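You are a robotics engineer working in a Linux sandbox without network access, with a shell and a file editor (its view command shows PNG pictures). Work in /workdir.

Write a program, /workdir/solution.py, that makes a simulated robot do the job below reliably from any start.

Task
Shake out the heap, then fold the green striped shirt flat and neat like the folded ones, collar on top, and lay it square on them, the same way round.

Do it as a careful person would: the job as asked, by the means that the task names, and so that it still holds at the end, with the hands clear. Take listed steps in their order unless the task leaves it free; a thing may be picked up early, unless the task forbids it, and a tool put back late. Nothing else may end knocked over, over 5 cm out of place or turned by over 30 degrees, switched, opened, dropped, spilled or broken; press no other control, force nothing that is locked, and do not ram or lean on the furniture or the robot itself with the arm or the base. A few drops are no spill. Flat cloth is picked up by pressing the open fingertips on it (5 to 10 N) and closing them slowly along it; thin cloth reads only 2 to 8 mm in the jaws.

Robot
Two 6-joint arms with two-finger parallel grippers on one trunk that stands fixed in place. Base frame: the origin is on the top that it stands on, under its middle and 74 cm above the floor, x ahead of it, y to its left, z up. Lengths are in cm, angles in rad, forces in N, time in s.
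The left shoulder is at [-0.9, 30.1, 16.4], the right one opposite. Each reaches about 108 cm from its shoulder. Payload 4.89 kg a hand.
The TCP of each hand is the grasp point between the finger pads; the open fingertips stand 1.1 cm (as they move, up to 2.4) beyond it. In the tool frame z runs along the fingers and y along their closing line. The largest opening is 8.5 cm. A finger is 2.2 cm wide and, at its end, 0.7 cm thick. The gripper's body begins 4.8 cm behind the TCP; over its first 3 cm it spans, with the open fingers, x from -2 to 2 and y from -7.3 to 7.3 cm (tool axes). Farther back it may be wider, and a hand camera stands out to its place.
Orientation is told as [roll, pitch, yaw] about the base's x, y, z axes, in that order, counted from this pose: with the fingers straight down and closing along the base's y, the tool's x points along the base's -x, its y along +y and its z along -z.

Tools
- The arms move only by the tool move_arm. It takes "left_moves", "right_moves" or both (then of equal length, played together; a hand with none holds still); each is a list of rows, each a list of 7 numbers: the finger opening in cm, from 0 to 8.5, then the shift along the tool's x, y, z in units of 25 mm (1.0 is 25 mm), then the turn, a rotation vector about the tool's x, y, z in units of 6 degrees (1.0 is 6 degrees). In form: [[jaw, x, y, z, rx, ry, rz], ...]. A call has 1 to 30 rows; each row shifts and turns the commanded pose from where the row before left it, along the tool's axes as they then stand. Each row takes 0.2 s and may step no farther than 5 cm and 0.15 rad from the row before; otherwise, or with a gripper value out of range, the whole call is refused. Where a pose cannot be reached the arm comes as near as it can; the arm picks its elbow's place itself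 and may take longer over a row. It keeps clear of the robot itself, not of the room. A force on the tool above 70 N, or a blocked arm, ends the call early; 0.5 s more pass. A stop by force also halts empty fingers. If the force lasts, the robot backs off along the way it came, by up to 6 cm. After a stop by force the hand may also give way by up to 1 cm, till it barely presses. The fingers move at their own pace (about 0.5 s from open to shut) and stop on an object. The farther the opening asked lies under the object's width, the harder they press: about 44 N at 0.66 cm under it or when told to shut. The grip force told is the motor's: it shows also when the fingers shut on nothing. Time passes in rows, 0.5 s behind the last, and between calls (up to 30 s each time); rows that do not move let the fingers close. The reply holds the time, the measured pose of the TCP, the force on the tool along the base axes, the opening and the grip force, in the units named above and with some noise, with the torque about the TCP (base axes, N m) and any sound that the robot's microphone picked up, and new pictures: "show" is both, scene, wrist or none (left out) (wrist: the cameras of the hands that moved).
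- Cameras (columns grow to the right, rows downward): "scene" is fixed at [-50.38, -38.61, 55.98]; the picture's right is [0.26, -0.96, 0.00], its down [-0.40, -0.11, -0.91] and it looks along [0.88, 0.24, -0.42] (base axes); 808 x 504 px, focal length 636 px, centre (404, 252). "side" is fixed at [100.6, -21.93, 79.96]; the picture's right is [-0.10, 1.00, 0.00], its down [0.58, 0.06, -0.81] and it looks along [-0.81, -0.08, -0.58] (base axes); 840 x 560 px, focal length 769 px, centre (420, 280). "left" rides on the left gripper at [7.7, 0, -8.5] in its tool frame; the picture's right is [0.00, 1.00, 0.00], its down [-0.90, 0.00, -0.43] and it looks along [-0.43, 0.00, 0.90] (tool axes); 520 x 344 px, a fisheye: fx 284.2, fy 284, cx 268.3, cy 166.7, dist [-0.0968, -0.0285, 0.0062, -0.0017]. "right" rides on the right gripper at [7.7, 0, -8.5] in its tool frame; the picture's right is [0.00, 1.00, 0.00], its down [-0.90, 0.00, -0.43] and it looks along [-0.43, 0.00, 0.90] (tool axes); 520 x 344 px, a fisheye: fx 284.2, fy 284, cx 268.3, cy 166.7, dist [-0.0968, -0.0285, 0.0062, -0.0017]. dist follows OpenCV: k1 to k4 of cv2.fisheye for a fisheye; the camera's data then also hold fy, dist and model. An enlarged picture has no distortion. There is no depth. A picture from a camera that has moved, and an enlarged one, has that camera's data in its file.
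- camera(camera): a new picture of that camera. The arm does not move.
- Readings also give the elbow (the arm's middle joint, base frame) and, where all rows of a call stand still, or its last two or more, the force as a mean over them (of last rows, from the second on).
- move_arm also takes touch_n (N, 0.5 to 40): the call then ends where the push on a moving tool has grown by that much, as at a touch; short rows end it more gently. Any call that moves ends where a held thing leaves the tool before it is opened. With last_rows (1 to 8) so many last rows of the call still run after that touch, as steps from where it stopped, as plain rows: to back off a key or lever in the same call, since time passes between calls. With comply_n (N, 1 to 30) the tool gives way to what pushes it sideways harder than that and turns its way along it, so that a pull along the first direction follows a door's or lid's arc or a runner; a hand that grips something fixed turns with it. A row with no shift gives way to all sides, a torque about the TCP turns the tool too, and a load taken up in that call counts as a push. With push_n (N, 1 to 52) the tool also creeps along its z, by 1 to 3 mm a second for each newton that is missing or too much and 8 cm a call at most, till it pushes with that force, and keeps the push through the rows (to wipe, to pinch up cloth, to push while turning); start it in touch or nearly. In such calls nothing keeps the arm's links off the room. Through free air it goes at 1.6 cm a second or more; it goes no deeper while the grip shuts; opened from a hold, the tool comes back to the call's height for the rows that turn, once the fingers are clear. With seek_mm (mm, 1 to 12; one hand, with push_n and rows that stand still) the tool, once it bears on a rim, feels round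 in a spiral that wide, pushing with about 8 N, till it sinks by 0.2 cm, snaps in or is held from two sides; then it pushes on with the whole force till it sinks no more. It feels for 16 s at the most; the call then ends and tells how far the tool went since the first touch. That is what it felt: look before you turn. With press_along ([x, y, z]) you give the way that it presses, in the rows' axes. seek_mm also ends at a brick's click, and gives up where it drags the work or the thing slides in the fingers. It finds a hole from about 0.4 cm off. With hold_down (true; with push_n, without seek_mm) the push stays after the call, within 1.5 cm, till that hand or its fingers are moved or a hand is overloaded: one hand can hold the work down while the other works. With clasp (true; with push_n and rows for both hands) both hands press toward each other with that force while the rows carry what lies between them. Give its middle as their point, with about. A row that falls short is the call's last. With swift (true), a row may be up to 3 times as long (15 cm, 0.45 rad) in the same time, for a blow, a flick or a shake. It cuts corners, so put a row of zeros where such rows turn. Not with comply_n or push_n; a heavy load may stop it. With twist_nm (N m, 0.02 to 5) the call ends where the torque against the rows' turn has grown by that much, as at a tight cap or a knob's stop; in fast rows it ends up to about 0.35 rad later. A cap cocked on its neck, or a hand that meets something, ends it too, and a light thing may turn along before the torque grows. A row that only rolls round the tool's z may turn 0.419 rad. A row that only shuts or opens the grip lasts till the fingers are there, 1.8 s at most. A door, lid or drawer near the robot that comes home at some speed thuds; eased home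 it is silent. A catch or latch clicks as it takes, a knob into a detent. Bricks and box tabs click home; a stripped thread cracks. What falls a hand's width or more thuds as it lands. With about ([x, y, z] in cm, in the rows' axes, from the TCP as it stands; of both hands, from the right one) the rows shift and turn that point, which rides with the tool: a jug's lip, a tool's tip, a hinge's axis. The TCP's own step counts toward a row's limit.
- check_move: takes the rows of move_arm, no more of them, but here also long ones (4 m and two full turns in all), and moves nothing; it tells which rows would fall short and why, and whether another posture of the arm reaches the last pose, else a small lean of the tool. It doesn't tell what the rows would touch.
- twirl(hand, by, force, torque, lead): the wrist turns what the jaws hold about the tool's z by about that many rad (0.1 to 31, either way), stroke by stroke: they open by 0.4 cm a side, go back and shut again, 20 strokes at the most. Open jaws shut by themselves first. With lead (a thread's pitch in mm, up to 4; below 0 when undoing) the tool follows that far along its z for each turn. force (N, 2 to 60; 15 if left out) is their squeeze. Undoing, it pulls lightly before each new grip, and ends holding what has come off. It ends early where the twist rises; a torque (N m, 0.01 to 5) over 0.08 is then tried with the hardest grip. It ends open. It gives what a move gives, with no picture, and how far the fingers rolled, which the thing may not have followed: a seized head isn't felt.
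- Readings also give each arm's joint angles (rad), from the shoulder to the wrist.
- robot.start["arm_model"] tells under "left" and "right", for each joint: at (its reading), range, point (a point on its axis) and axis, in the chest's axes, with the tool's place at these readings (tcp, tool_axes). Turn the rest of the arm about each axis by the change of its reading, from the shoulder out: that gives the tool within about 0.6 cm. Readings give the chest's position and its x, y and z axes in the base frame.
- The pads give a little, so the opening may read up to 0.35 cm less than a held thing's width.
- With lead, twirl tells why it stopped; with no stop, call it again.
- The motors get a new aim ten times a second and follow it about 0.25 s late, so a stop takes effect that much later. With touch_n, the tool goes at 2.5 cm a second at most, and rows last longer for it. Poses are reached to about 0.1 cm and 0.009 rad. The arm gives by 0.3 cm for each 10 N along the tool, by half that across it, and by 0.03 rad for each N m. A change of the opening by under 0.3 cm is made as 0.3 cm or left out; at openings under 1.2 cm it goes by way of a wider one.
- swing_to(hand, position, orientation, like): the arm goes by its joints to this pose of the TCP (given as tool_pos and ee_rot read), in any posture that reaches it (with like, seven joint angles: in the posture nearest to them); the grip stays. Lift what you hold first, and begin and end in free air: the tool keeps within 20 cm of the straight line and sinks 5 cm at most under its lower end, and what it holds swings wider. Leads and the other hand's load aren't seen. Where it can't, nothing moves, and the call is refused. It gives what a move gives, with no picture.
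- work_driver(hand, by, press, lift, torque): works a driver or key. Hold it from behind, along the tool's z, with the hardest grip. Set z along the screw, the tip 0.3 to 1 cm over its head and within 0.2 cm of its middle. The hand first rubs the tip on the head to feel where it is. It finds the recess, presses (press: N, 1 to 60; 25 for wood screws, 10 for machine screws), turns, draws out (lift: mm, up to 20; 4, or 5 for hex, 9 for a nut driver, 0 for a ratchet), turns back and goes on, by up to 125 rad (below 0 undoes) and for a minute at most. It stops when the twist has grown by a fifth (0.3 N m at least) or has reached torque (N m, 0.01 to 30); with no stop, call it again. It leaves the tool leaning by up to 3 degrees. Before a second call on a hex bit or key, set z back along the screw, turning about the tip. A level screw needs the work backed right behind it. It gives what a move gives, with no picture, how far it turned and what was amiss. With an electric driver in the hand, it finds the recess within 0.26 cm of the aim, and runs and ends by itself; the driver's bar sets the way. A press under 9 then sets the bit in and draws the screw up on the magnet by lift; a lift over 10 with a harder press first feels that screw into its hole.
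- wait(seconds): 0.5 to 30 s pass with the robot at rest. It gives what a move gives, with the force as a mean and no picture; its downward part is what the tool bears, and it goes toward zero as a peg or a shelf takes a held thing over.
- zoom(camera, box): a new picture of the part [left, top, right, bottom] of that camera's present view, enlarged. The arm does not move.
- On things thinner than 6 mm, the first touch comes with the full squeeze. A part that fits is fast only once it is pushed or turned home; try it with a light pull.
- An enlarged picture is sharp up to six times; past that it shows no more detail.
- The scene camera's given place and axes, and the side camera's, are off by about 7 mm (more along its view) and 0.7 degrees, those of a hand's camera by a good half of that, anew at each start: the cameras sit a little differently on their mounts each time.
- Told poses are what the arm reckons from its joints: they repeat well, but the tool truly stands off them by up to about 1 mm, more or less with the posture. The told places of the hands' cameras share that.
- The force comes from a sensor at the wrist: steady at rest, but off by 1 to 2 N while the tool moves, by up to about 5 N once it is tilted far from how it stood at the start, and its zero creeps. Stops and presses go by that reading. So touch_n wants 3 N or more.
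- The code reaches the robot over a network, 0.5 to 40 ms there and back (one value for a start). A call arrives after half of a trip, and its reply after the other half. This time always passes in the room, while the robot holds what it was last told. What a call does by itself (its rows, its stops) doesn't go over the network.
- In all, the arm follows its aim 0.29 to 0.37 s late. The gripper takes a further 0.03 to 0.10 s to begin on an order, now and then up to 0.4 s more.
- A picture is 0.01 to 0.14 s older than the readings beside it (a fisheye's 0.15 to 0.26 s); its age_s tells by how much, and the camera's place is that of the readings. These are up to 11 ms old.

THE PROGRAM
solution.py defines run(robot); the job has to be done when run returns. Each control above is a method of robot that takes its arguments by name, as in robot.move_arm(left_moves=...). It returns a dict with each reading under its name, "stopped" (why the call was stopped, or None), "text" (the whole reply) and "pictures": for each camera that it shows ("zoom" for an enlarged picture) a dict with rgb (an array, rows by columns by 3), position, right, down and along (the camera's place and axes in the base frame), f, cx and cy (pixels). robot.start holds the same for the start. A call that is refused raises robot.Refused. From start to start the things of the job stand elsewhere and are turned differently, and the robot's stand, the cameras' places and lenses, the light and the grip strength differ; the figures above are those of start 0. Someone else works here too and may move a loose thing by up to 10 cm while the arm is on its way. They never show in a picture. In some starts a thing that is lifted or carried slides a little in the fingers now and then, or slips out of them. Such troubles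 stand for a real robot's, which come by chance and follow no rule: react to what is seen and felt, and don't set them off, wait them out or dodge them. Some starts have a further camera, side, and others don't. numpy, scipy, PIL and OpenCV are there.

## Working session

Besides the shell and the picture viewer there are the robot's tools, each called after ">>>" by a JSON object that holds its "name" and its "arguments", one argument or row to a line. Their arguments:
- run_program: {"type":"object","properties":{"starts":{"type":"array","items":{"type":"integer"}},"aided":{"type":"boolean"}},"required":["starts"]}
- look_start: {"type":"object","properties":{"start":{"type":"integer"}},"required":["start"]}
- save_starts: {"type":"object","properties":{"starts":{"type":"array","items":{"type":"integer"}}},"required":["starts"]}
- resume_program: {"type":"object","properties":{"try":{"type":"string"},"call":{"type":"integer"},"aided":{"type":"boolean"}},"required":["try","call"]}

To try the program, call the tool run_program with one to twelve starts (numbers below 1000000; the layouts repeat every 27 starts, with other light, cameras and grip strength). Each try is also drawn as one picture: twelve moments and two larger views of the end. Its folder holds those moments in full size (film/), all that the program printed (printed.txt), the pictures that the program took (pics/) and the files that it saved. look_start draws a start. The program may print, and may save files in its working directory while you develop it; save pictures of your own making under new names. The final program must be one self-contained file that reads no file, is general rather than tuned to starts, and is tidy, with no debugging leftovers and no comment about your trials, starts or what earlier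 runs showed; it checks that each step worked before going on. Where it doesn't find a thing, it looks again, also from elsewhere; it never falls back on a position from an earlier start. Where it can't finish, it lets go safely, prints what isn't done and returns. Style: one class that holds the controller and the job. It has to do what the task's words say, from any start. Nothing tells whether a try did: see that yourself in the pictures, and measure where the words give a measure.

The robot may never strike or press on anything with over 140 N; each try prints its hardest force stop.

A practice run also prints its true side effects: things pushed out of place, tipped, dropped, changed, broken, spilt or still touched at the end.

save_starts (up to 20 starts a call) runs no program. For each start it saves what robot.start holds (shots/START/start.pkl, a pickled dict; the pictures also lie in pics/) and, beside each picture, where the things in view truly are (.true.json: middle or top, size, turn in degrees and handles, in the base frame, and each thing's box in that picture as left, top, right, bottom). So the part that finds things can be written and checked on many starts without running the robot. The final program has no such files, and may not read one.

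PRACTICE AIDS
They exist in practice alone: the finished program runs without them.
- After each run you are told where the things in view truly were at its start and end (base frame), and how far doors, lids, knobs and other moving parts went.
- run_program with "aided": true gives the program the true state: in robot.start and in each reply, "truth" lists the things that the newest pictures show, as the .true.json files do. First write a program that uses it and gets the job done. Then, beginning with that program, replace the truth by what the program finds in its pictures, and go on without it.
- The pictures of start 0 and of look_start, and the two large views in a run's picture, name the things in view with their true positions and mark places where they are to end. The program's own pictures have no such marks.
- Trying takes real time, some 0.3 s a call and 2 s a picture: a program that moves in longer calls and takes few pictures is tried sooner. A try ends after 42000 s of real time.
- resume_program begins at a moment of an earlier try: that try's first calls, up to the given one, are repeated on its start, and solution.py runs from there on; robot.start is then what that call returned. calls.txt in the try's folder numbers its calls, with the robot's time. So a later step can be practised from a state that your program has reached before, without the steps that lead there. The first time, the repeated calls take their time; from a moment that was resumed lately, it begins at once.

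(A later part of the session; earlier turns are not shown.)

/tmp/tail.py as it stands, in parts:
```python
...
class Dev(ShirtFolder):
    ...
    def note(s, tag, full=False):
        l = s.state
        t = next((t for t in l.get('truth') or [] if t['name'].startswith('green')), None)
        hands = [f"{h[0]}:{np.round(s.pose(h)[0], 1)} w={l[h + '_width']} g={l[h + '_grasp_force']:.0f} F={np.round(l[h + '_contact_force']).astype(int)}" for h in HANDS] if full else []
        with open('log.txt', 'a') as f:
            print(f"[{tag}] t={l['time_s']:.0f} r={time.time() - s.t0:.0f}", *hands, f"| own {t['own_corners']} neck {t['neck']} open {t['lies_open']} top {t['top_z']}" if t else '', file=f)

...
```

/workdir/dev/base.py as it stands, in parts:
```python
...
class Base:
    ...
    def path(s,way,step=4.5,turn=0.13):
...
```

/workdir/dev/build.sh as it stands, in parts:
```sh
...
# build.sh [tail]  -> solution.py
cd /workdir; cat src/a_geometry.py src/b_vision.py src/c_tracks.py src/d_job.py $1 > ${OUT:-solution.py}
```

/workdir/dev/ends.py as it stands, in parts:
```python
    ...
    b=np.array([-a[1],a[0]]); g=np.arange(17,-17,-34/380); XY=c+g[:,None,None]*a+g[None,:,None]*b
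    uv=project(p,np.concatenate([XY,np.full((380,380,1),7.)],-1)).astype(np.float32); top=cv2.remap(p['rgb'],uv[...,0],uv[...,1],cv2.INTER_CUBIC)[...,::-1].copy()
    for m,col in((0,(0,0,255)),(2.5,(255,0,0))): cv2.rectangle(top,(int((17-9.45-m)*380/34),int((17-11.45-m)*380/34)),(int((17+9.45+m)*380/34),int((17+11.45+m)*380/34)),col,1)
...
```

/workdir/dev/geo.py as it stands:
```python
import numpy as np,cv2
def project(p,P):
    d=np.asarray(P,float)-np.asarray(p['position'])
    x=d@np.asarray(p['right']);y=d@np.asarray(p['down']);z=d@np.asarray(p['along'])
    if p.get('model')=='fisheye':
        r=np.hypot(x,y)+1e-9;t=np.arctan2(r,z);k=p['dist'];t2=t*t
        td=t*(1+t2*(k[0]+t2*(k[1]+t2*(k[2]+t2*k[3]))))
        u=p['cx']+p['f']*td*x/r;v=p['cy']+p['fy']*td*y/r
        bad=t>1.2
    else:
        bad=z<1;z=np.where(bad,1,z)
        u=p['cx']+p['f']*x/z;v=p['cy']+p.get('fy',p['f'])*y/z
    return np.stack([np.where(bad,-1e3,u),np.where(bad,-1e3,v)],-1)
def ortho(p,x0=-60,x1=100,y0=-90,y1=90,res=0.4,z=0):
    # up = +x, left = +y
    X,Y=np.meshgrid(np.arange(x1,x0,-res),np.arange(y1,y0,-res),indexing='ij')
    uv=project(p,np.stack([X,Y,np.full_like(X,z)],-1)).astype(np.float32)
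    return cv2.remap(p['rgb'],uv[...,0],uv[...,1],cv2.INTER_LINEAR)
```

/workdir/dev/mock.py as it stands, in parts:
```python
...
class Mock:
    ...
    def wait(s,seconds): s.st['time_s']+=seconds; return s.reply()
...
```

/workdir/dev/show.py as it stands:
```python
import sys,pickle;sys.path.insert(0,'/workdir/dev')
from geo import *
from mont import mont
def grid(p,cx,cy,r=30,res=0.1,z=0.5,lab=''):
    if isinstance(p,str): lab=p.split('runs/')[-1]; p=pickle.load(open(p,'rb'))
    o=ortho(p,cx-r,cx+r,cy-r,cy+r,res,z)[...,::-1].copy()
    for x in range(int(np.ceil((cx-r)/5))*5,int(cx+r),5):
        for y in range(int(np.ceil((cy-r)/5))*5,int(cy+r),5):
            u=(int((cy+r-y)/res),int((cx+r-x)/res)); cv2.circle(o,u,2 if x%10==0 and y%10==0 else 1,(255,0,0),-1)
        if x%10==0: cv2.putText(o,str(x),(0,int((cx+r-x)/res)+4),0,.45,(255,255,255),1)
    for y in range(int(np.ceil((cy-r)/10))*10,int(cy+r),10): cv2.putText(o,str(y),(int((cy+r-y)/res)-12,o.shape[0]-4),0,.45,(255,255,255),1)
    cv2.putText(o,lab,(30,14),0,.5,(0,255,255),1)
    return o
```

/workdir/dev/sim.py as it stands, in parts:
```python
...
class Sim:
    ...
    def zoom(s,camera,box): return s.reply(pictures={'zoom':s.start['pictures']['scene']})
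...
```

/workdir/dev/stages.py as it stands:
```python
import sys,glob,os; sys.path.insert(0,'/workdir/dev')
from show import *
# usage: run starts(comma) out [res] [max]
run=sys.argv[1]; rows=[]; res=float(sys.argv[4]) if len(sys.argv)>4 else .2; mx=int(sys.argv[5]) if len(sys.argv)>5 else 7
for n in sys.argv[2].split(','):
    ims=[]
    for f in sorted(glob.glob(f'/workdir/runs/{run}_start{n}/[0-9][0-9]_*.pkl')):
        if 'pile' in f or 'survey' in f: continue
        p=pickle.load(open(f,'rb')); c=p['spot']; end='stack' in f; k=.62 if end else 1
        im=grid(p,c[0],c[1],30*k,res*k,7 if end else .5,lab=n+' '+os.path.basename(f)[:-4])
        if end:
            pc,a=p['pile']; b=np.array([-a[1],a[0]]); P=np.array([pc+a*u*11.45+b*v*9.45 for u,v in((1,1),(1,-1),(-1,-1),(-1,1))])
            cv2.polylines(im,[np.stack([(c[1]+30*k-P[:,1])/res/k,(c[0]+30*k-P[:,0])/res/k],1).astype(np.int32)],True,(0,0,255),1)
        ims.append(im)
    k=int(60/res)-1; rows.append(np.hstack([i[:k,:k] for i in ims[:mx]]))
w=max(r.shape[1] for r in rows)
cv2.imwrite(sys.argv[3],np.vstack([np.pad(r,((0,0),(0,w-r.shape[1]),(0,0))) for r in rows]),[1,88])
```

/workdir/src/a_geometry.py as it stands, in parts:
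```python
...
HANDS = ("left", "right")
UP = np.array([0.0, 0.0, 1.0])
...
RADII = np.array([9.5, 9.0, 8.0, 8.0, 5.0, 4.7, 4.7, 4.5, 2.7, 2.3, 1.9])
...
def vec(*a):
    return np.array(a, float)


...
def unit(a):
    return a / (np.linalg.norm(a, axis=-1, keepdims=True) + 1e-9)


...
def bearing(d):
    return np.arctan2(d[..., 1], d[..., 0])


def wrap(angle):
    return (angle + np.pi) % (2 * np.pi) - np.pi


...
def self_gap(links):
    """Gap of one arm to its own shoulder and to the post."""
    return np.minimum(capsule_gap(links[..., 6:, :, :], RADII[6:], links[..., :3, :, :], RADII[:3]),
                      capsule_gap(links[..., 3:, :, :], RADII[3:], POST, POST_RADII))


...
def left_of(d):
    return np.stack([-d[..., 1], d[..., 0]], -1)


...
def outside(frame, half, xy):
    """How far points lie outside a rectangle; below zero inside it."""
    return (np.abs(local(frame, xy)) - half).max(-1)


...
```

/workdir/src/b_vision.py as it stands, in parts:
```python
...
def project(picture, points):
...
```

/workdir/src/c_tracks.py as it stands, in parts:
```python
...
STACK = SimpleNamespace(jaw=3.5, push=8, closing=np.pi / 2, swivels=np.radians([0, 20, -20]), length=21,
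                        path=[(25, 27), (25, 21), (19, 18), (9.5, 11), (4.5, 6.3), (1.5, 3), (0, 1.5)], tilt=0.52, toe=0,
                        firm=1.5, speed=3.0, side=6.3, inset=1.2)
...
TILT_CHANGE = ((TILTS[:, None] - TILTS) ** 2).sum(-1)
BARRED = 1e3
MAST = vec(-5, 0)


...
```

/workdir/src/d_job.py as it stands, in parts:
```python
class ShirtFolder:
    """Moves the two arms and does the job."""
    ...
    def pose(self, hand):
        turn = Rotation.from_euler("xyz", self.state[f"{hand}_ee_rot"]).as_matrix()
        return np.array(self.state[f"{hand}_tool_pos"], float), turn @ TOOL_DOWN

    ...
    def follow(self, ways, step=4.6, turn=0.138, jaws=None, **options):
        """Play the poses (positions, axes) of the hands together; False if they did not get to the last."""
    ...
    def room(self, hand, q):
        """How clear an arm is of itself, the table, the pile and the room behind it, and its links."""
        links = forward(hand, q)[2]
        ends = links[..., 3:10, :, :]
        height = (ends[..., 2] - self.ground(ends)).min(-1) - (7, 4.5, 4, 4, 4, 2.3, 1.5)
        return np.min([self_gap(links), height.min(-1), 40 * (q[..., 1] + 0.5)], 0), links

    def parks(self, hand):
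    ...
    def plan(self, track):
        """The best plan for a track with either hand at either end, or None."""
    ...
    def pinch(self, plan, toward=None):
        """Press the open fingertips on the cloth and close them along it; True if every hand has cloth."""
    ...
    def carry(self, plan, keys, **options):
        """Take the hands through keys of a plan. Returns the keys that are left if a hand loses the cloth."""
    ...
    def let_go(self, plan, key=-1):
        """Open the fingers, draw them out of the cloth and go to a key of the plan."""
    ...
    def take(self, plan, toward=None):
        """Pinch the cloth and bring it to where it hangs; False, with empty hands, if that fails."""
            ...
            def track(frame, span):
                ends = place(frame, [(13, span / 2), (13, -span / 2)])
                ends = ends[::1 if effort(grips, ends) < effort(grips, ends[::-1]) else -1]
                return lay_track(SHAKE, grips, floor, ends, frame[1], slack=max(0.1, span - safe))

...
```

```bash
cd /workdir; sed -i 's/np.full((380,380,1),7.)/np.full((380,380,1),7.3)/' dev/ends.py; sed -i 's/9\.45/9.1/g; s/11\.45/11.2/g' dev/ends.py dev/stages.py; python dev/stages.py 013 1,16,4,8,9,10 /tmp/a.jpg .25 7; python dev/ends.py 013 1,16,4,8,9,10 /tmp/b.jpg; for n in 1 16 4 8 9 10; do echo == $n; cut -d'|' -f1 runs/013_start$n/log.txt | grep -E "stack cost|seen|SHORT|False" | cut -c1-150; grep -A9 "stack cost" runs/013_start$n/log.txt | grep -E "shut|hang" | cut -d'|' -f1; tail -1 runs/013_start$n/log.txt | sed 's/own.*open/open/'; done
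```

```text
== 1
[seen (1, -1) 0.67 area 953 [[-16.3, 15.7], [-16.3, 16.0], None] u [ 0.4 29.8]] t=33 r=693 
[seen (1, -1) 0.92 area 1372 [[-15.9, 15.7], [-15.9, 15.9], [-18.1, 18.1]] u [ 0.1 42.5]] t=63 r=1082 
[seen (-1,) 0.92 area 1062 [[-16.3, 8.0], [-16.0, 8.1], [-19.5, 8.8]] u [-0.4 42.2]] t=84 r=1515 
[seen () 0.93 area 729 [[-8.7, 8.8], [-7.9, 8.9], [-7.6, 9.0]] u [-0.8 42.1]] t=109 r=1762 
[stack cost 4.6 right sw0 [15  0]/[ 45 -21] left sw0 [0 0]/[ 30 -26]] t=115 r=1782 
[shut True] t=125 r=1885 l:[32.1 -5.   2.8] w=0.36 g=48 F=[ 2 -1  7] r:[ 41.7 -14.3   2.9] w=0.63 g=22 F=[-2  3 11] 
[hang] t=130 r=2013 l:[-1.1 14.1 34.3] w=0.36 g=48 F=[0 0 0] r:[ 8.7  5.  33.9] w=0.59 g=20 F=[ 0  2 -3] 
[look stack] t=140 r=2254 | open 0.32 top 8.8
== 16
[seen (1, -1) 0.70 area 964 [[-15.9, 15.5], [-16.3, 16.1], None] u [ 0.8 30.9]] t=37 r=756 
[seen (1, -1) 0.90 area 1313 [[-14.1, 15.7], [-15.1, 16.0], [-18.5, 17.7]] u [ 0.5 42.4]] t=70 r=1177 
[seen (-1,) 0.91 area 1011 [[-15.1, 8.1], [-15.3, 7.9], [-19.4, 8.4]] u [ 0.  42.3]] t=92 r=1599 
[seen () 0.94 area 692 [[-7.5, 9.2], [-7.3, 9.2], [-7.9, 8.3]] u [-0.1 42.3]] t=119 r=1880 
[stack cost 5.0 right sw0 [30  0]/[ 15 -57] left sw0 [-15   0]/[  0 -30]] t=125 r=1899 
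[shut True] t=136 r=2023 l:[ 39.3 -11.3   2.9] w=0.45 g=38 F=[ 1 -1  7] r:[ 47.1 -18.    3. ] w=0.48 g=38 F=[-2  2 13] 
[hang] t=140 r=2157 l:[ 7.7  2.  34.5] w=0.4 g=38 F=[ 0 -1 -1] r:[15.4 -4.5 33.6] w=0.45 g=37 F=[ 1 -2  0] 
[look stack] t=156 r=2356 | open 0.3 top 9.3
== 4
[seen (1, -1) 0.69 area 982 [[-16.2, 15.5], [-16.0, 15.9], None] u [ 0.8 30.6]] t=33 r=668 
[seen (1, -1) 0.91 area 1376 [[-15.6, 14.2], [-16.0, 15.7], [-23.8, 17.2]] u [ 0.3 42.4]] t=66 r=1135 
[seen (-1,) 0.90 area 1037 [[-15.9, 7.2], [-16.0, 7.1], [-23.5, 7.5]] u [-0.1 42.4]] t=90 r=1572 
[seen () 0.96 area 673 [[-8.7, 8.1], [-8.1, 7.9], [-8.3, 7.1]] u [-0.3 42.3]] t=116 r=1937 
[stack cost 10.9 right sw0 [15  0]/[ 45 -21] left sw0 [-15   0]/[ 30 -13]] t=123 r=1966 
[shut True] t=134 r=2139 l:[ 40.1 -10.    2.9] w=0.76 g=4 F=[ 2 -3  8] r:[ 47.1 -21.7   2.9] w=0.59 g=19 F=[ 0  3 10] 
[hang] t=139 r=2440 l:[ 5.4 10.1 34. ] w=0.4 g=40 F=[ 2 -1 -1] r:[19.   3.6 34. ] w=0.43 g=43 F=[ 0  1 -2] 
[look stack] t=150 r=2667 | open 0.3 top 8.7
== 8
[seen (1, -1) 0.69 area 956 [[-16.1, 15.5], [-16.1, 16.1], None] u [ 0.7 30. ]] t=33 r=675 
[seen (1, -1) 0.91 area 1368 [[-15.9, 15.6], [-15.8, 15.9], [-18.9, 18.5]] u [ 0.3 42.6]] t=67 r=1126 
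[seen (-1,) 0.92 area 1058 [[-16.4, 8.2], [-16.2, 8.1], [-19.7, 8.2]] u [-0.3 42.6]] t=91 r=1441 
[seen () 0.94 area 706 [[-8.7, 9.0], [-8.0, 8.4], [-8.5, 8.0]] u [-0.5 42.2]] t=119 r=1756 
[stack cost 10.2 right sw0 [30  0]/[15 29] left sw0 [-15   0]/[ 30 -26]] t=126 r=1779 
[SHORT stopped in row 4 (right hand): the arm was blocked (forearm on something outside); the commanded pose is now t ] t=145 r=2095 l:[ 1.4  6.6 30.6
[shut True] t=139 r=1902 l:[ 40.4 -11.7   3. ] w=0.39 g=47 F=[ 0 -1  8] r:[ 45.4 -20.8   3. ] w=0.44 g=47 F=[-1  3 14] 
[hang] t=144 r=2049 l:[ 1.4  6.6 34.4] w=0.39 g=47 F=[-1  0  0] r:[ 9.4  0.6 33.8] w=0.39 g=47 F=[0 1 1] 
[look stack] t=160 r=2415 | open 0.32 top 8.6
== 9
[seen (1, -1) 0.68 area 932 [[-16.0, 15.5], [-16.3, 16.2], None] u [ 0.3 29.2]] t=37 r=754 
[seen (1, -1) 0.91 area 1338 [[-14.5, 15.6], [-15.3, 16.1], [-18.6, 19.3]] u [ 0.5 42.4]] t=71 r=1202 
[seen (-1,) 0.82 area 1002 [[-14.8, 7.7], [-15.3, 7.9], [-19.7, 7.7]] u [ 0.1 42.2]] t=100 r=1566 
[seen () 0.94 area 679 [[-8.5, 8.9], [-7.5, 8.8], [-7.6, 7.9]] u [ 0.2 42.3]] t=121 r=1779 
[stack cost 12.6 right sw0 [15  0]/[ 45 -21] left sw0 [-15   0]/[ 30 -13]] t=128 r=1798 
[shut True] t=139 r=1929 l:[39.2 -8.7  3. ] w=0.65 g=5 F=[-3 -2 10] r:[ 30.7 -16.6   2.8] w=0.56 g=35 F=[0 2 4] 
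[hang] t=145 r=2126 l:[-4.1 11.6 34.2] w=0.36 g=48 F=[ 0 -1 -2] r:[ 4.7  3.  34. ] w=0.44 g=29 F=[ 1  2 -2] 
[look stack] t=155 r=2313 | open 0.29 top 9.2
== 10
[SHORT stopped in row 5 (right hand): the arm was blocked (forearm on something outside); the commanded pose is now t ] t=34 r=691 l:[ 23.2 -17.5  14.
[seen (1, -1) 0.67 area 941 [[-16.3, 15.6], [-16.9, 16.2], None] u [ 0.8 29.8]] t=38 r=708 
[seen (1, -1) 0.93 area 1371 [[-14.9, 15.7], [-15.4, 16.1], [-18.5, 19.1]] u [ 0.1 42.5]] t=68 r=1045 
[seen (-1,) 0.87 area 1052 [[-15.1, 7.9], [-15.4, 8.3], [-19.3, 9.2]] u [-0.1 42.7]] t=91 r=1363 
[seen () 0.94 area 763 [[-8.8, 9.4], [-8.1, 9.5], [-8.7, 9.5]] u [-0.2 42.7]] t=118 r=1690 
[stack cost 10.6 right sw0 [45  0]/[ 30 -26] left sw0 [0 0]/[-30 -26]] t=125 r=1711 
[shut True] t=140 r=1860 l:[ 45.  -17.7   2.8] w=0.45 g=43 F=[ 1 -2  8] r:[ 51.8 -21.7   2.8] w=0.32 g=28 F=[-2  2 13] 
[hang] t=145 r=1982 l:[ 9.6  7.6 34.5] w=0.45 g=43 F=[ 0  0 -2] r:[14.4  0.7 33.6] w=0.32 g=27 F=[0 0 0] 
[look stack] t=158 r=2211 | open 0.3 top 8.4
```

View /tmp/a.jpg

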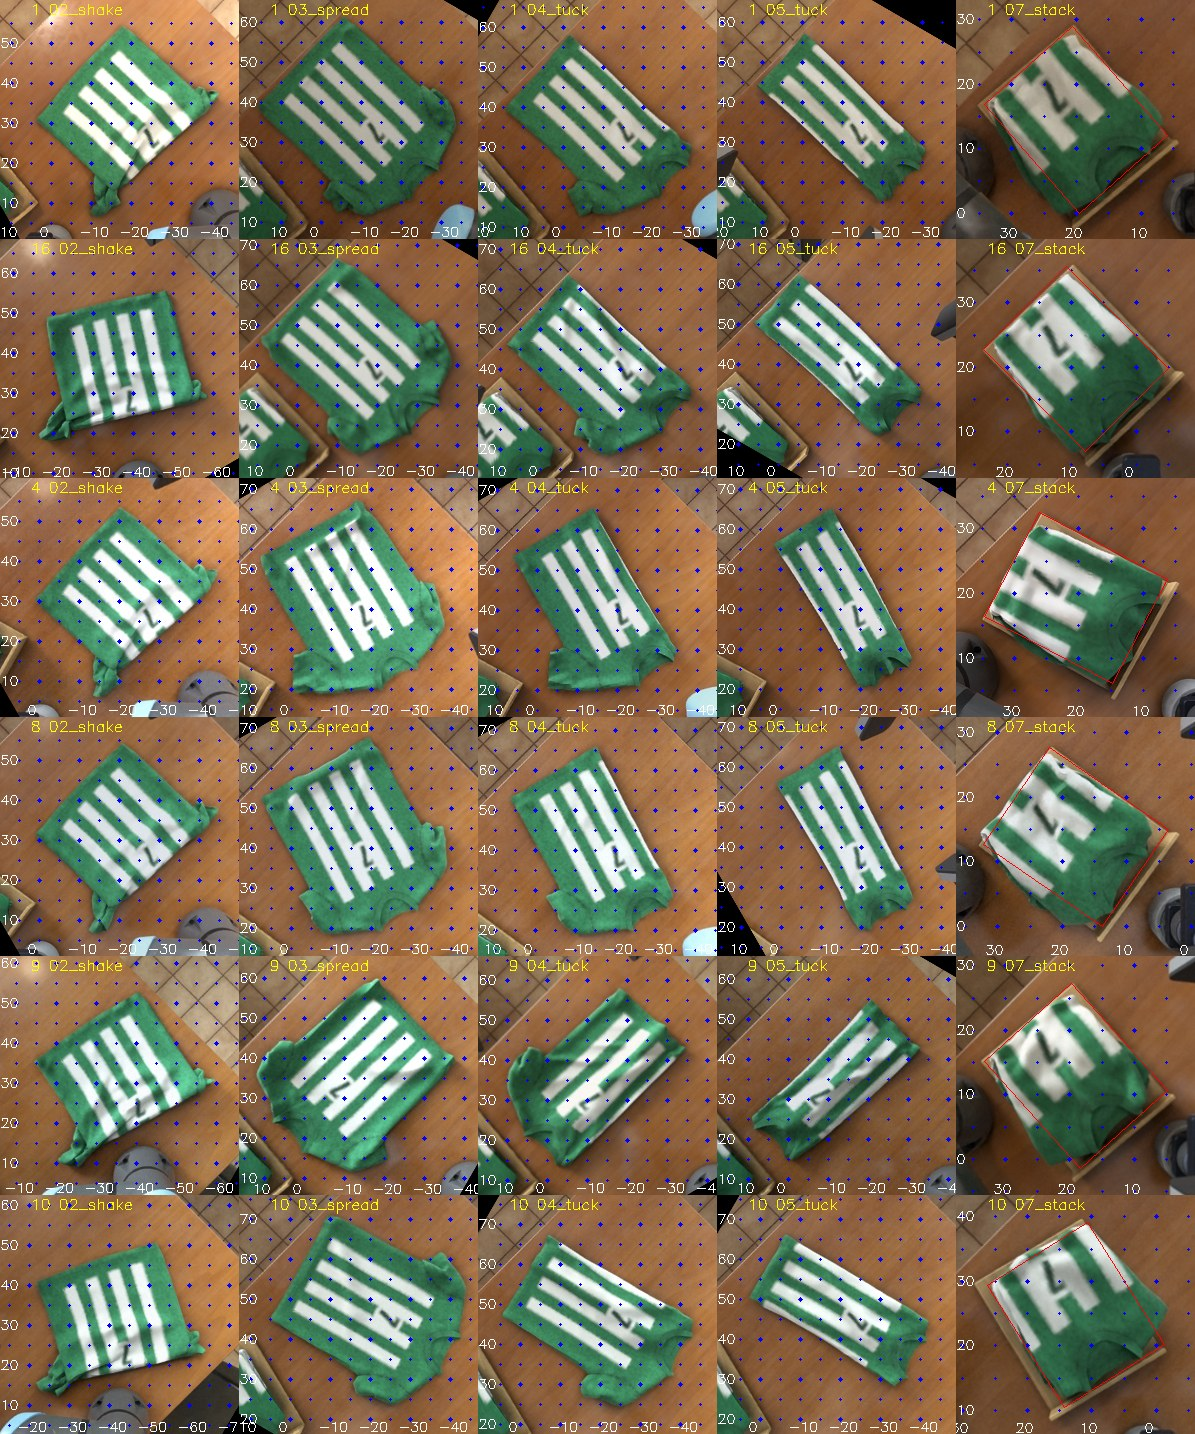

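View /tmp/b.jpg

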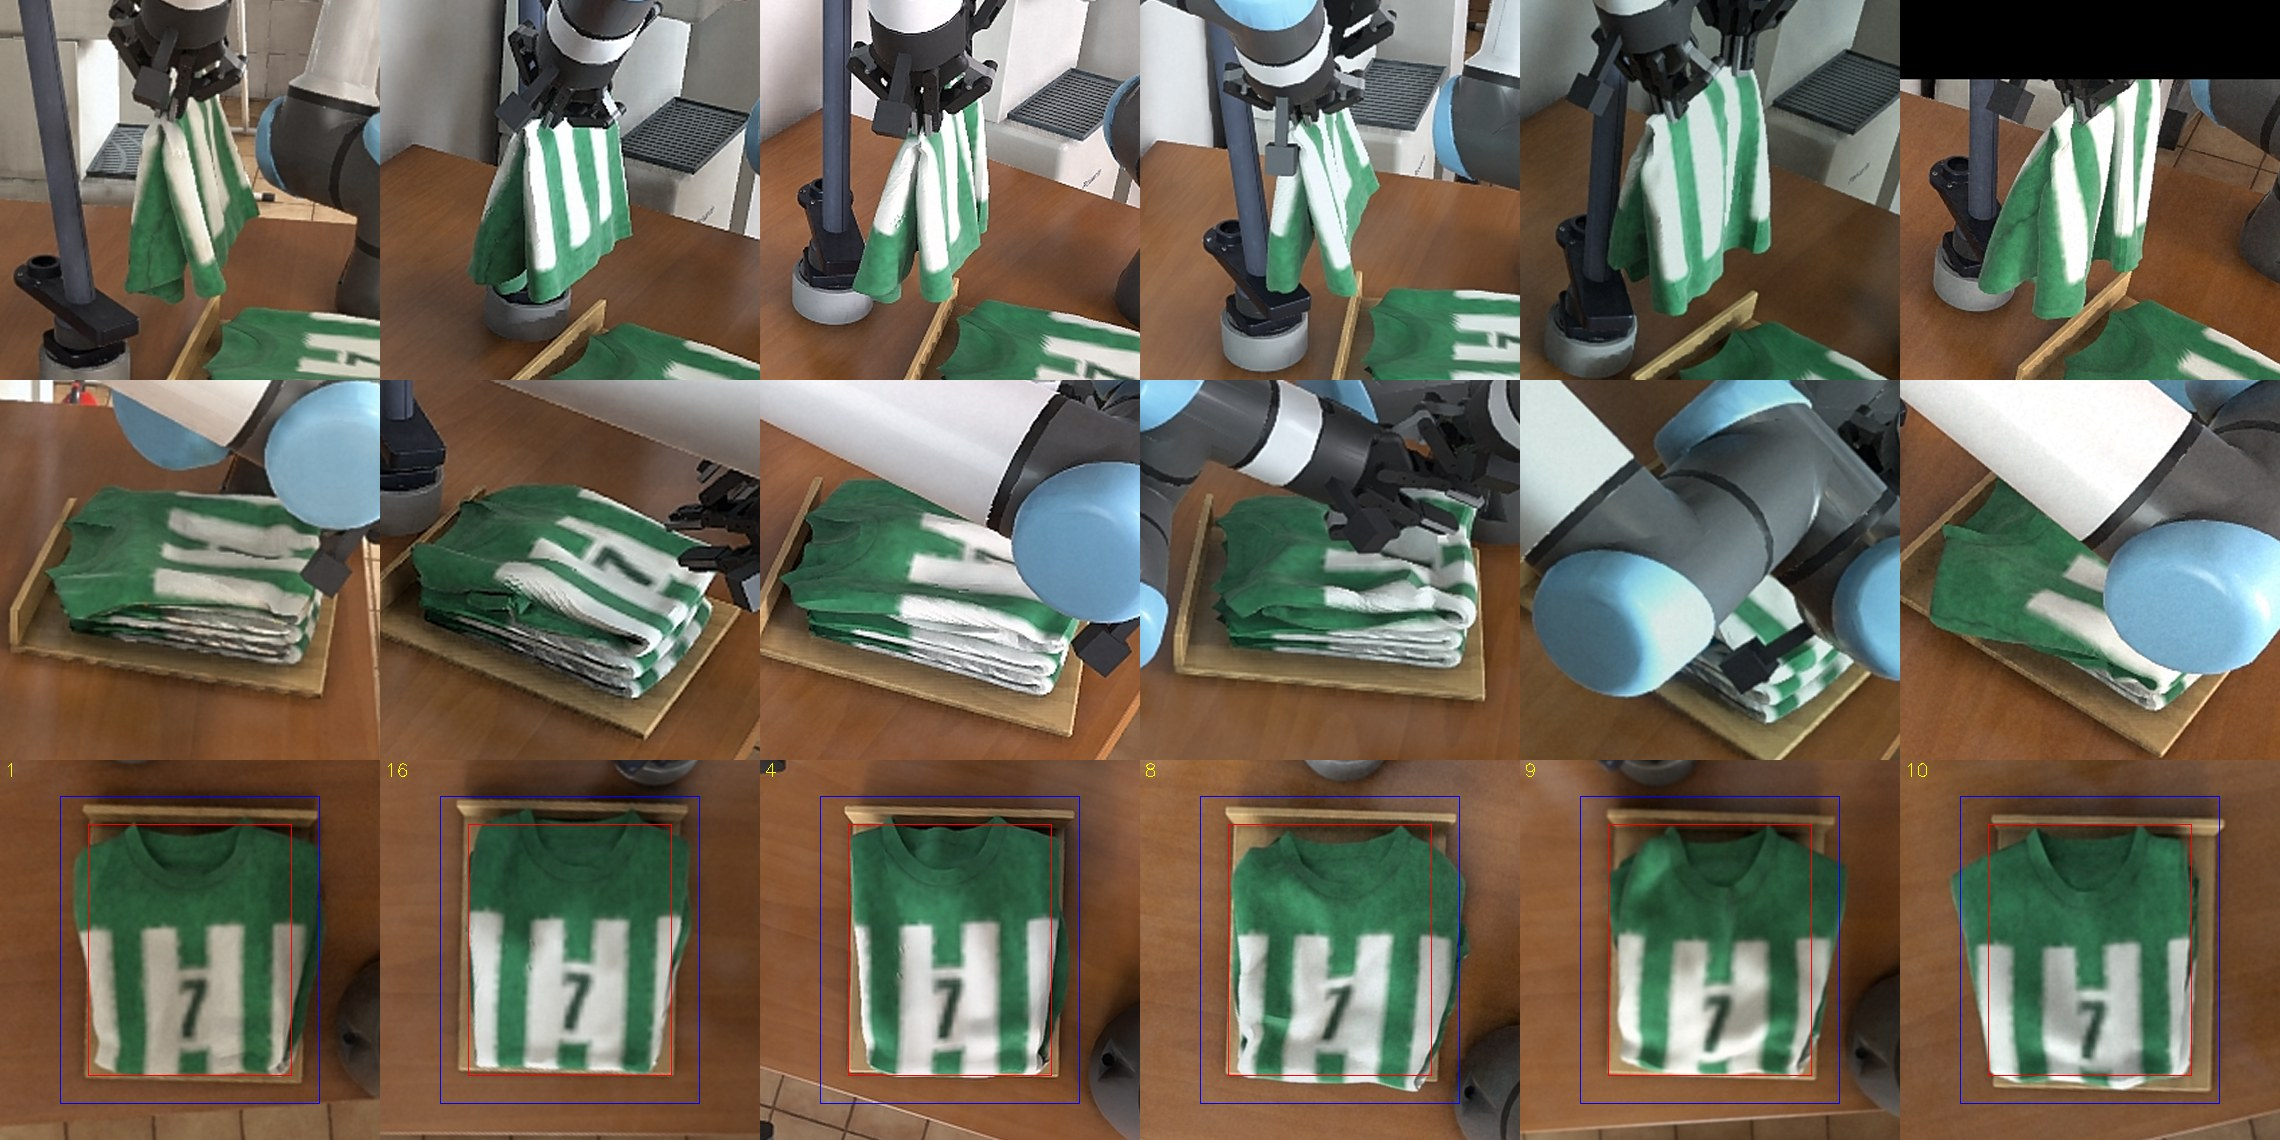

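```bash
cd /workdir; grep -B2 -A2 SHORT runs/013_start8/log.txt runs/013_start10/log.txt | cut -d'|' -f1 | cut -c1-330; grep -n -i block runs/013_start{8,10}/calls.txt | cut -c1-400; sed -n 48,70p runs/013_start1/calls.txt | cut -c1-150; ls runs/013_start10/pics runs/013_start10/film
```

```text
runs/013_start8/log.txt-[shut True] t=139 r=1902 l:[ 40.4 -11.7   3. ] w=0.39 g=47 F=[ 0 -1  8] r:[ 45.4 -20.8   3. ] w=0.44 g=47 F=[-1  3 14] 
runs/013_start8/log.txt-[hang] t=144 r=2049 l:[ 1.4  6.6 34.4] w=0.39 g=47 F=[-1  0  0] r:[ 9.4  0.6 33.8] w=0.39 g=47 F=[0 1 1] 
runs/013_start8/log.txt:[SHORT stopped in row 4 (right hand): the arm was blocked (forearm on something outside); the commanded pose is now t ] t=145 r=2095 l:[ 1.4  6.6 30.6] w=0.39 g=46 F=[-1  0  0] r:[ 9.2  0.2 30.1] w=0.39 g=47 F=[-1  1  1] 
runs/013_start8/log.txt-[laid] t=148 r=2241 l:[17.3 28.8  8.5] w=0.37 g=47 F=[-2 -1  1] r:[23.1 22.4  9. ] w=0.39 g=47 F=[-2  1  2] 
runs/013_start8/log.txt-[free] t=150 r=2296 
--
runs/013_start10/log.txt-[laid] t=30 r=639 l:[ 13.7 -24.2   3.7] w=0.56 g=6 F=[ 0  0 -1] r:[ 23.9 -62.8   3.8] w=0.32 g=42 F=[-1  0  0] 
runs/013_start10/log.txt-[free] t=31 r=681 
runs/013_start10/log.txt:[SHORT stopped in row 5 (right hand): the arm was blocked (forearm on something outside); the commanded pose is now t ] t=34 r=691 l:[ 23.2 -17.5  14.6] w=8.5 g=0 F=[ 0  0 -1] r:[ 22.3 -68.4  16.2] w=8.5 g=0 F=[-1  0  0] 
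runs/013_start10/log.txt-[look shake] t=38 r=706 
runs/013_start10/log.txt-[seen (1, -1) 0.67 area 941 [[-16.3, 15.6], [-16.9, 16.2], None] u [ 0.8 29.8]] t=38 r=708 
48 98.3 s move_arm
49 99.5 s move_arm
50 103.5 s move_arm
51 105.3 s move_arm
52 105.3 s camera
53 108.7 s move_arm
54 108.7 s camera
55 108.8 s zoom
56 115.4 s move_arm
57 115.4 s camera
58 115.4 s zoom
59 120.5 s move_arm
60 121.9 s move_arm
61 123.3 s move_arm
62 124.9 s move_arm
63 129.6 s move_arm
64 129.6 s camera
65 133.8 s move_arm
66 135.6 s move_arm
67 135.6 s camera
68 139.6 s move_arm
69 139.6 s camera
70 139.6 s zoom
runs/013_start10/film:
00_0s.png
01_12s.png
02_24s.png
03_38s.png
04_58s.png
05_75s.png
06_91s.png
07_104s.png
08_117s.png
09_132s.png
10_149s.png
11_158s.png

runs/013_start10/pics:
000_left.json
000_left.png
000_right.json
000_right.png
000_scene.json
000_scene.png
000_side.json
000_side.png
002_left.json
002_left.png
003_right.json
003_right.png
006_right.json
006_right.png
007_zoom.json
007_zoom.png
019_side.json
019_side.png
023_side.json
023_side.png
027_right.json
027_right.png
028_zoom.json
028_zoom.png
036_side.json
036_side.png
040_side.json
040_side.png
042_right.json
042_right.png
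043_zoom.json
043_zoom.png
055_side.json
055_side.png
058_right.json
058_right.png
059_zoom.json
059_zoom.png
071_side.json
071_side.png
075_right.json
075_right.png
076_zoom.json
076_zoom.png
079_right.json
079_right.png
080_zoom.json
080_zoom.png
090_side.json
090_side.png
094_side.json
094_side.png
097_right.json
097_right.png
098_zoom.json
098_zoom.png
```

```bash
cd /workdir; python - <<'E'
import cv2,numpy as np
a=[cv2.imread(f) for f in ('runs/013_start10/pics/023_side.png','runs/013_start10/pics/000_scene.png','runs/013_start8/pics/'+sorted(__import__('os').listdir('runs/013_start8/pics'))[0].replace('left.json','side.png'))]
import glob
f=sorted(glob.glob('runs/013_start8/pics/*_side.png'))[-2]
a[2]=cv2.imread(f); a.append(cv2.imread('runs/013_start10/film/03_38s.png'))
a=[cv2.resize(i,(840,540)) for i in a]
cv2.imwrite('/tmp/a.jpg',np.vstack([np.hstack(a[:2]),np.hstack(a[2:])]))
E
cat runs/013_start8/pics/000_scene.json | cut -c1-300; python -c "
import json; L=json.load(open('/workdir/dev/layouts.json'))
import numpy as np
for k in sorted(L,key=int): print(k,np.round(L[k]['table'][0]),round(np.degrees(np.arctan2(*L[k]['table'][1][::-1]))),L[k]['table'][2],'pile',np.round(L[k]['seen_pile'][0]),round(np.degrees(np.arctan2(*L[k]['seen_pile'][1][::-1]))))"
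```

```text
{"position": [124.69, 5.33, 41.13], "right": [-0.2727, 0.9621, 0.0], "down": [0.2082, 0.059, -0.9763], "along": [-0.9393, -0.2663, -0.2164], "f": 692.4, "cx": 404.0, "cy": 252.0, "age_s": 0.098}
0 [22. 22.] 44 [50.0, 40.0] pile [40. 13.] 145
1 [ 7. -5.] 45 [40.0, 59.5] pile [14. 20.] -139
2 [34. -7.] 1 [39.5, 59.5] pile [ 22. -19.] -8
3 [14. -5.] 46 [40.5, 59.5] pile [14. 18.] -116
4 [14. -6.] 45 [39.5, 60.0] pile [19. 20.] -117
5 [19.  7.] 0 [27.0, 59.0] pile [19. 20.] -165
6 [13. 12.] 0 [38.0, 59.5] pile [32. 24.] 173
7 [27. 18.] 44 [52.0, 39.5] pile [43.  9.] 158
8 [13. -6.] 45 [40.0, 60.5] pile [14. 18.] -125
9 [ 7. -5.] 44 [39.0, 59.5] pile [13. 19.] -139
10 [ 21. -13.] 44 [40.0, 59.5] pile [24. 13.] -147
11 [14. 12.] 0 [37.0, 59.0] pile [30. 28.] 176
12 [7. 6.] 89 [59.5, 38.0] pile [19. 19.] 180
13 [34. -6.] 0 [39.5, 59.5] pile [ 22. -19.] -5
14 [14. -6.] 44 [39.5, 61.0] pile [18. 14.] -152
15 [ 23. -23.] 44 [39.5, 56.0] pile [25.  5.] -140
16 [ 17. -15.] 45 [39.5, 59.5] pile [21.  9.] -136
17 [34. -6.] 1 [39.0, 59.0] pile [ 25. -20.] -21
18 [-9.  7.] 45 [40.0, 60.5] pile [-11.  23.] -110
19 [8. 7.] 0 [38.5, 60.0] pile [22. 18.] 156
20 [-7.  8.] 45 [39.5, 60.0] pile [-9. 22.] -109
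21 [8. 8.] 0 [38.5, 59.5] pile [22. 18.] 157
22 [14. -6.] 45 [39.5, 60.0] pile [18. 17.] -128
23 [13. 12.] 0 [38.0, 59.5] pile [29. 24.] -177
24 [10.  8.] 0 [36.0, 60.5] pile [23. 21.] -161
25 [14. -5.] 44 [38.5, 60.0] pile [17. 13.] -130
26 [12. 12.] 0 [38.5, 60.5] pile [30. 25.] -164
```

View /tmp/a.jpg

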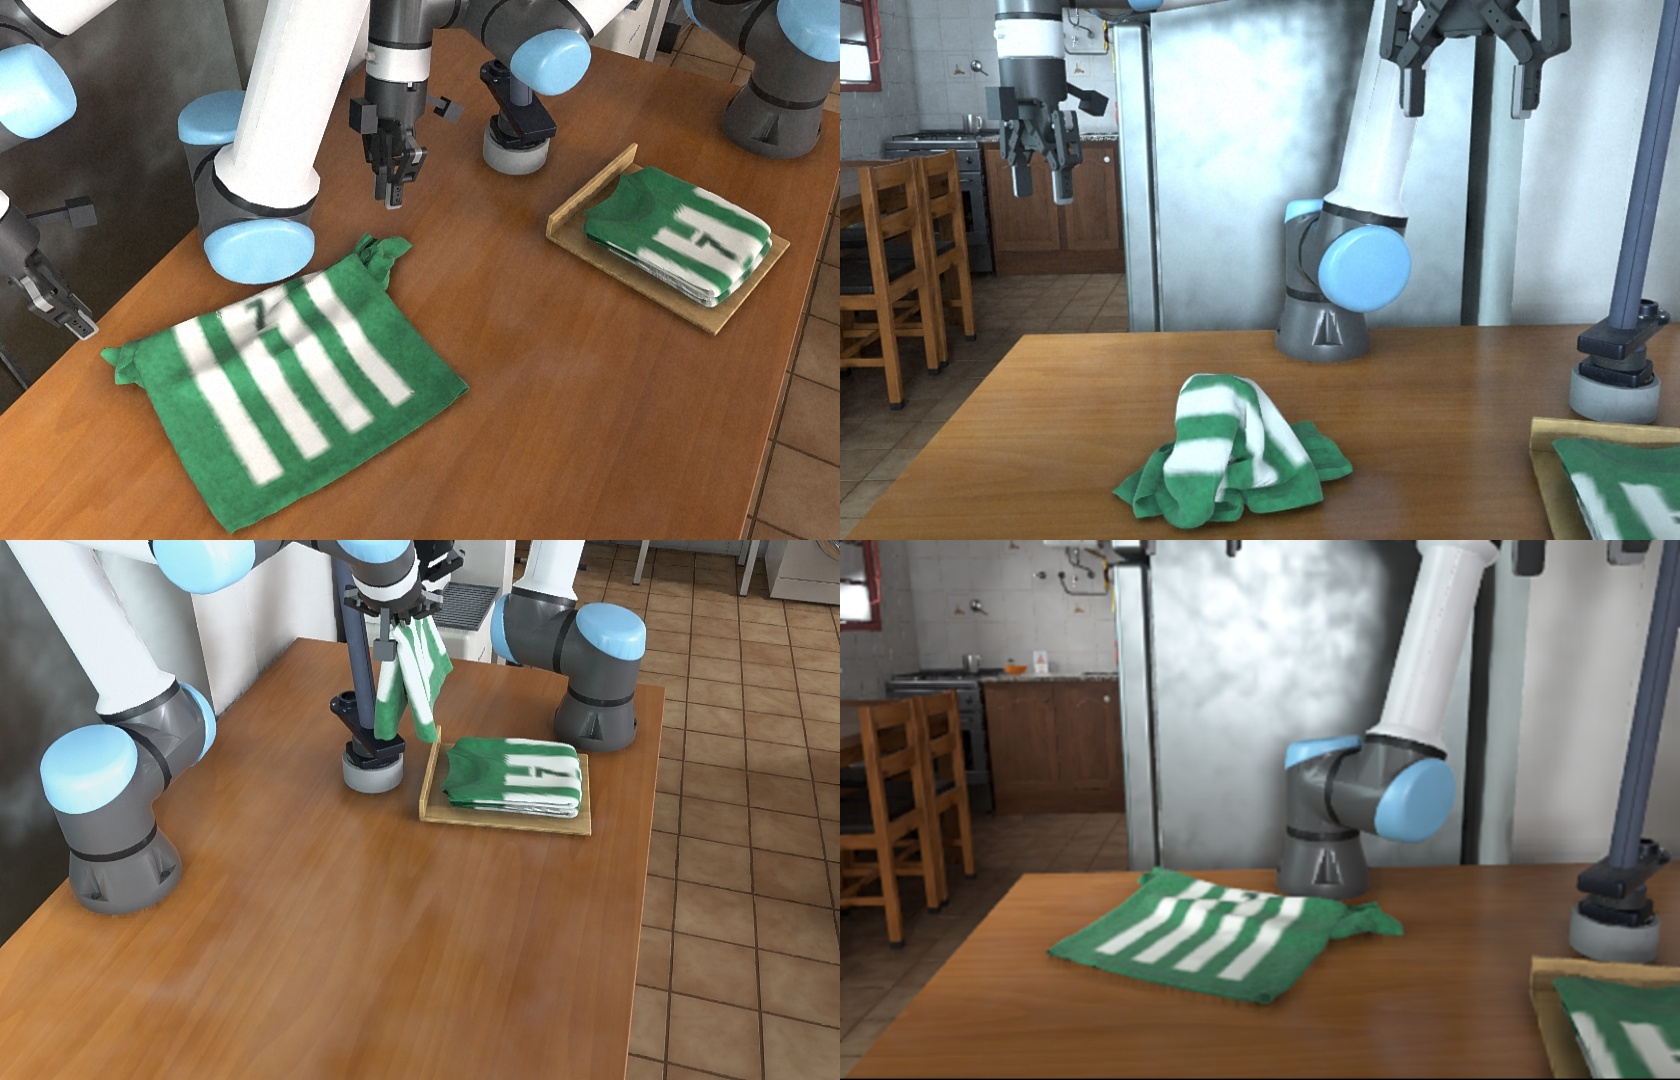

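```bash
cd /workdir; cat > solution.py <<'E'
import time,os
def run(robot):
    a=time.time(); robot.wait(seconds=2); print(os.getcwd(),a%10000,time.time()%10000,os.path.exists('/workdir/dev/layouts.json'),os.cpu_count())
E
```

```text
(no output)
```

>>> {"name": "resume_program", "arguments": {
  "try": "013_start1",
  "call": 2,
  "aided": true
}}

```text
start 1: the program ran to its end; ended at 5 s after 1 calls; force stops 0; side effects: none; picture: runs/014_start1/film.png
truly, at the start (base frame, cm): green striped shirt middle [38.2, -15.6, 3.2], its own corners (two of the hem, then the upper outer ends) [[43.4, -9.5, 0.1], [38.9, -15.3, 0.1], [27.6, -12.3, 0.1], [47.6, -16.9, 0.1]], the middle of its top edge [30.8, -20.1, 0.5], 21% lying open
truly, at the end (base frame, cm): green striped shirt middle [38.2, -15.6, 3.2], its own corners (two of the hem, then the upper outer ends) [[43.4, -9.5, 0.1], [38.9, -15.3, 0.1], [27.6, -12.3, 0.1], [47.6, -16.9, 0.1]], the middle of its top edge [30.8, -20.1, 0.5], 21% lying open
/workdir/runs/014_start1 8961.527727127075 8973.016910552979 True 2
```

>>> {"name": "resume_program", "arguments": {
  "try": "013_start4",
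  "call": 2,
  "aided": true
}}

```text
start 4: the program ran to its end; ended at 5 s after 1 calls; force stops 0; side effects: none; picture: runs/015_start4/film.png
truly, at the start (base frame, cm): green striped shirt middle [40.7, -7.6, 3.2], its own corners (two of the hem, then the upper outer ends) [[45.1, -0.9, 0.1], [41.4, -7.2, 0.1], [29.8, -5.7, 0.1], [50.2, -7.6, 0.1]], the middle of its top edge [34.0, -13.0, 0.5], 20% lying open
truly, at the end (base frame, cm): green striped shirt middle [40.7, -7.6, 3.2], its own corners (two of the hem, then the upper outer ends) [[45.1, -0.9, 0.1], [41.4, -7.2, 0.1], [29.8, -5.7, 0.1], [50.2, -7.6, 0.1]], the middle of its top edge [34.0, -13.0, 0.5], 20% lying open
/workdir/runs/015_start4 9079.65876865387 9088.319613218307 True 2
```

```bash
cd /workdir; ls runs | tail -3; cat runs/01[45]*/printed.txt
```

```text
013_start9
014_start1
015_start4
/workdir/runs/014_start1 8961.527727127075 8973.016910552979 True 2
/workdir/runs/015_start4 9079.65876865387 9088.319613218307 True 2
```

```bash
cd /workdir; python - <<'E'
s=open('src/d_job.py').read()
old='''        return np.min([self_gap(links), height.min(-1), 40 * (q[..., 1] + 0.5)], 0), links
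'''
new='''        beyond = (outside(*self.table, ends).max(-1) + RADII[3:10]).max(-1) if self.table else 0 * q[..., 0]
        return np.min([self_gap(links), height.min(-1), 40 * (q[..., 1] + 0.5), ELBOW_ROOM - beyond], 0), links
'''
assert old in s
s=s.replace(old,new).replace("the pile and the room behind it,","the pile and the room around the table,")
open('src/d_job.py','w').write(s)
s=open('src/c_tracks.py').read()
s=s.replace("BARRED = 1e3\n","BARRED = 1e3\nELBOW_ROOM = 17.0\n")
open('src/c_tracks.py','w').write(s)
E
cat > dev/v6.py <<'E'

def _s(side,jaw,push=10): return {'STACK.side':side,'STACK.jaw':jaw,'STACK.push':push,'STACK.inset':jaw/2-.6,'STACK.tilt':.4,
  'STACK.path':[(23,26),(23,20),(17,16),(9,10),(4.5,6),(1.5,3),(0,1.5)],'TUCK.grips':np.array([[1.5,8.0],[38,8.2]])}
VARIANTS={1:_s(6.3,6.), 16:_s(4.5,6.), 4:_s(5.3,8.), 8:_s(4.5,8.,16), 14:_s(7.0,6.), 15:_s(3.3,6.)}
E
cat > dev/sweep.py <<'E'


def _take(s, plan, toward=None):
    if plan.track.style is not STACK: return ShirtFolder.take(s, plan, toward)
    if not s.pinch(plan): s.let_go(plan, 0); return False
    top = int(np.argmax(plan.track.points[:, 0, 2] > 30))
    s.carry(plan, range(2, top + 1), step=4.8)
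    P = {h: s.pose(h) for h in HANDS}; T = {h: p + 2.4 * R[:, 2] for h, (p, R) in P.items()}; m = (T['left'] + T['right']) / 2
    cam = np.array(s.robot.start['pictures']['side']['position']); c = vec(46, 0, m[2])
    want = left_of(unit((cam - c)[:2])); d = wrap(bearing(want) - bearing(T['left'] - T['right']))
    half = np.linalg.norm(T['left'] - T['right']) / 2
    def conf(f, toe=0., more=0., level=0.):
        Z = Rotation.from_rotvec(f * d * UP).as_matrix(); out = {}
        for h in HANDS:
            o = unit(Z @ (T[h] - m)); R0 = Z @ Rotation.from_rotvec((plan.track.azimuth[top] - plan.track.azimuth[1]) * UP).as_matrix() @ plan.ways[h].R[1]
            R = Rotation.from_rotvec(np.cross(UP, o) * np.radians(toe)).as_matrix() @ R0
            out[h] = m + f * (c - m) + o * (half + more) - 2.4 * R[:, 2], R
        return out
    def go(*cs): return s.follow({h: ([k[h][0] for k in cs], [k[h][1] for k in cs]) for h in HANDS}, step=4)
    def shot(tag):
        pic = s.robot.start['pictures']['side']; u, v = project(pic, c - 10 * UP); k = pic['f'] * 17 / np.linalg.norm(cam - c)
        if 'mock' not in os.getcwd():
            r = s.robot.zoom(camera='side', box=[int(max(0, u - k)), int(max(0, v - k)), int(min(839, u + k)), int(min(559, v + k))]); s.state['truth'] = r.get('truth')
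            pickle.dump({**r['pictures']['zoom'], 'c': c, 'want': want}, open(f'hang_{tag}.pkl', 'wb'))
        s.note('sweep ' + tag, True)
    go(conf(.5), conf(1)); s.robot.wait(seconds=.5); shot('0_plain')
    go(conf(1, 0, .7)); shot('1_taut')
    go(conf(1, 20, .3)); shot('2_toe20')
    go(conf(1, 40, .3)); shot('3_toe40')
    go(conf(1, 0)); shot('4_plain')
    go(conf(.5), conf(0), P)
    s.carry(plan, range(top + 1, plan.track.hang + 1), step=4.8)
    return True
Dev.take = _take
E
cat dev/v6.py dev/log_tail.py dev/sweep.py > /tmp/tail.py; TAIL=/tmp/tail.py TB=500 OMP_NUM_THREADS=1 python dev/sim.py 1 16 4 8 14 15; for n in 1 16 4 8 14 15; do cut -d'|' -f1 /tmp/mock_start$n/log.txt | grep -E "stack cost"; done
```

```text
1 t=105 cpu=22  half+ [ 32 -31] -150 | flat+ [ 38 -10] 150 | tuck | tuck | Traceback (most recent call last):
  File "/workdir/dev/sim.py", line 72, in one
    try: run(m)
         ~~~^^^
  File "<string>", line 1101, in run
  File "<string>", line 1023, in run
  File "<string>", line 1006, in step
  File "<string>", line 989, in stack
  File "<string>", line 1130, in _take
AttributeError: 'Sim' object has no attribute 'wait'

16 t=105 cpu=25 (-9.0, 27, "('left', 'reach')") half+ [ 38 -34] -165 | flat+ [ 41 -16] -135 | tuck | tuck | Traceback (most recent call last):
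  File "/workdir/dev/sim.py", line 72, in one
    try: run(m)
         ~~~^^^
  File "<string>", line 1101, in run
  File "<string>", line 1023, in run
  File "<string>", line 1006, in step
  File "<string>", line 989, in stack
  File "<string>", line 1130, in _take
AttributeError: 'Sim' object has no attribute 'wait'

4 t=108 cpu=24  half+ [ 32 -19] -135 | flat+ [ 41 -16] -150 | tuck | tuck | Traceback (most recent call last):
  File "/workdir/dev/sim.py", line 72, in one
    try: run(m)
         ~~~^^^
  File "<string>", line 1101, in run
  File "<string>", line 1023, in run
  File "<string>", line 1006, in step
  File "<string>", line 989, in stack
  File "<string>", line 1130, in _take
AttributeError: 'Sim' object has no attribute 'wait'

8 t=99 cpu=23  half+ [ 32 -19] -135 | flat+ [ 41 -13] 165 | tuck | tuck | Traceback (most recent call last):
  File "/workdir/dev/sim.py", line 72, in one
    try: run(m)
         ~~~^^^
  File "<string>", line 1101, in run
  File "<string>", line 1023, in run
  File "<string>", line 1006, in step
  File "<string>", line 989, in stack
  File "<string>", line 1130, in _take
AttributeError: 'Sim' object has no attribute 'wait'

14 t=106 cpu=21  half+ [ 32 -19] -135 | flat+ [ 47 -19] -120 | tuck | tuck | Traceback (most recent call last):
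  File "/workdir/dev/sim.py", line 72, in one
    try: run(m)
         ~~~^^^
  File "<string>", line 1101, in run
  File "<string>", line 1023, in run
  File "<string>", line 1006, in step
  File "<string>", line 989, in stack
  File "<string>", line 1130, in _take
AttributeError: 'Sim' object has no attribute 'wait'

15 t=99 cpu=25  half+ [ 38 -34] -165 | flat+ [ 44 -28] -105 | tuck | tuck | Traceback (most recent call last):
  File "/workdir/dev/sim.py", line 72, in one
    try: run(m)
         ~~~^^^
  File "<string>", line 1101, in run
  File "<string>", line 1023, in run
  File "<string>", line 1006, in step
  File "<string>", line 989, in stack
  File "<string>", line 1130, in _take
AttributeError: 'Sim' object has no attribute 'wait'

[stack cost 5.2 right sw0 [15  0]/[ 45 -21] left sw0 [-15   0]/[ 30 -13]] t=93 r=22 
[stack cost 7.2 left sw0 [30  0]/[60 -7] right sw0 [-15   0]/[  0 -15]] t=89 r=25 
[stack cost 7.7 right sw0 [30  0]/[30 38] left sw0 [0 0]/[ 30 -26]] t=94 r=46 
[stack cost 9.8 right sw-20 [28 10]/[37 24] left sw0 [-15   0]/[ 30 -26]] t=86 r=48 
[stack cost 3.1 right sw0 [15  0]/[ 15 -29] left sw0 [0 0]/[  0 -30]] t=86 r=67 
[stack cost 9.5 left sw20 [ 28 -10]/[ 50 -25] right sw0 [-30   0]/[0 0]] t=86 r=73 
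```

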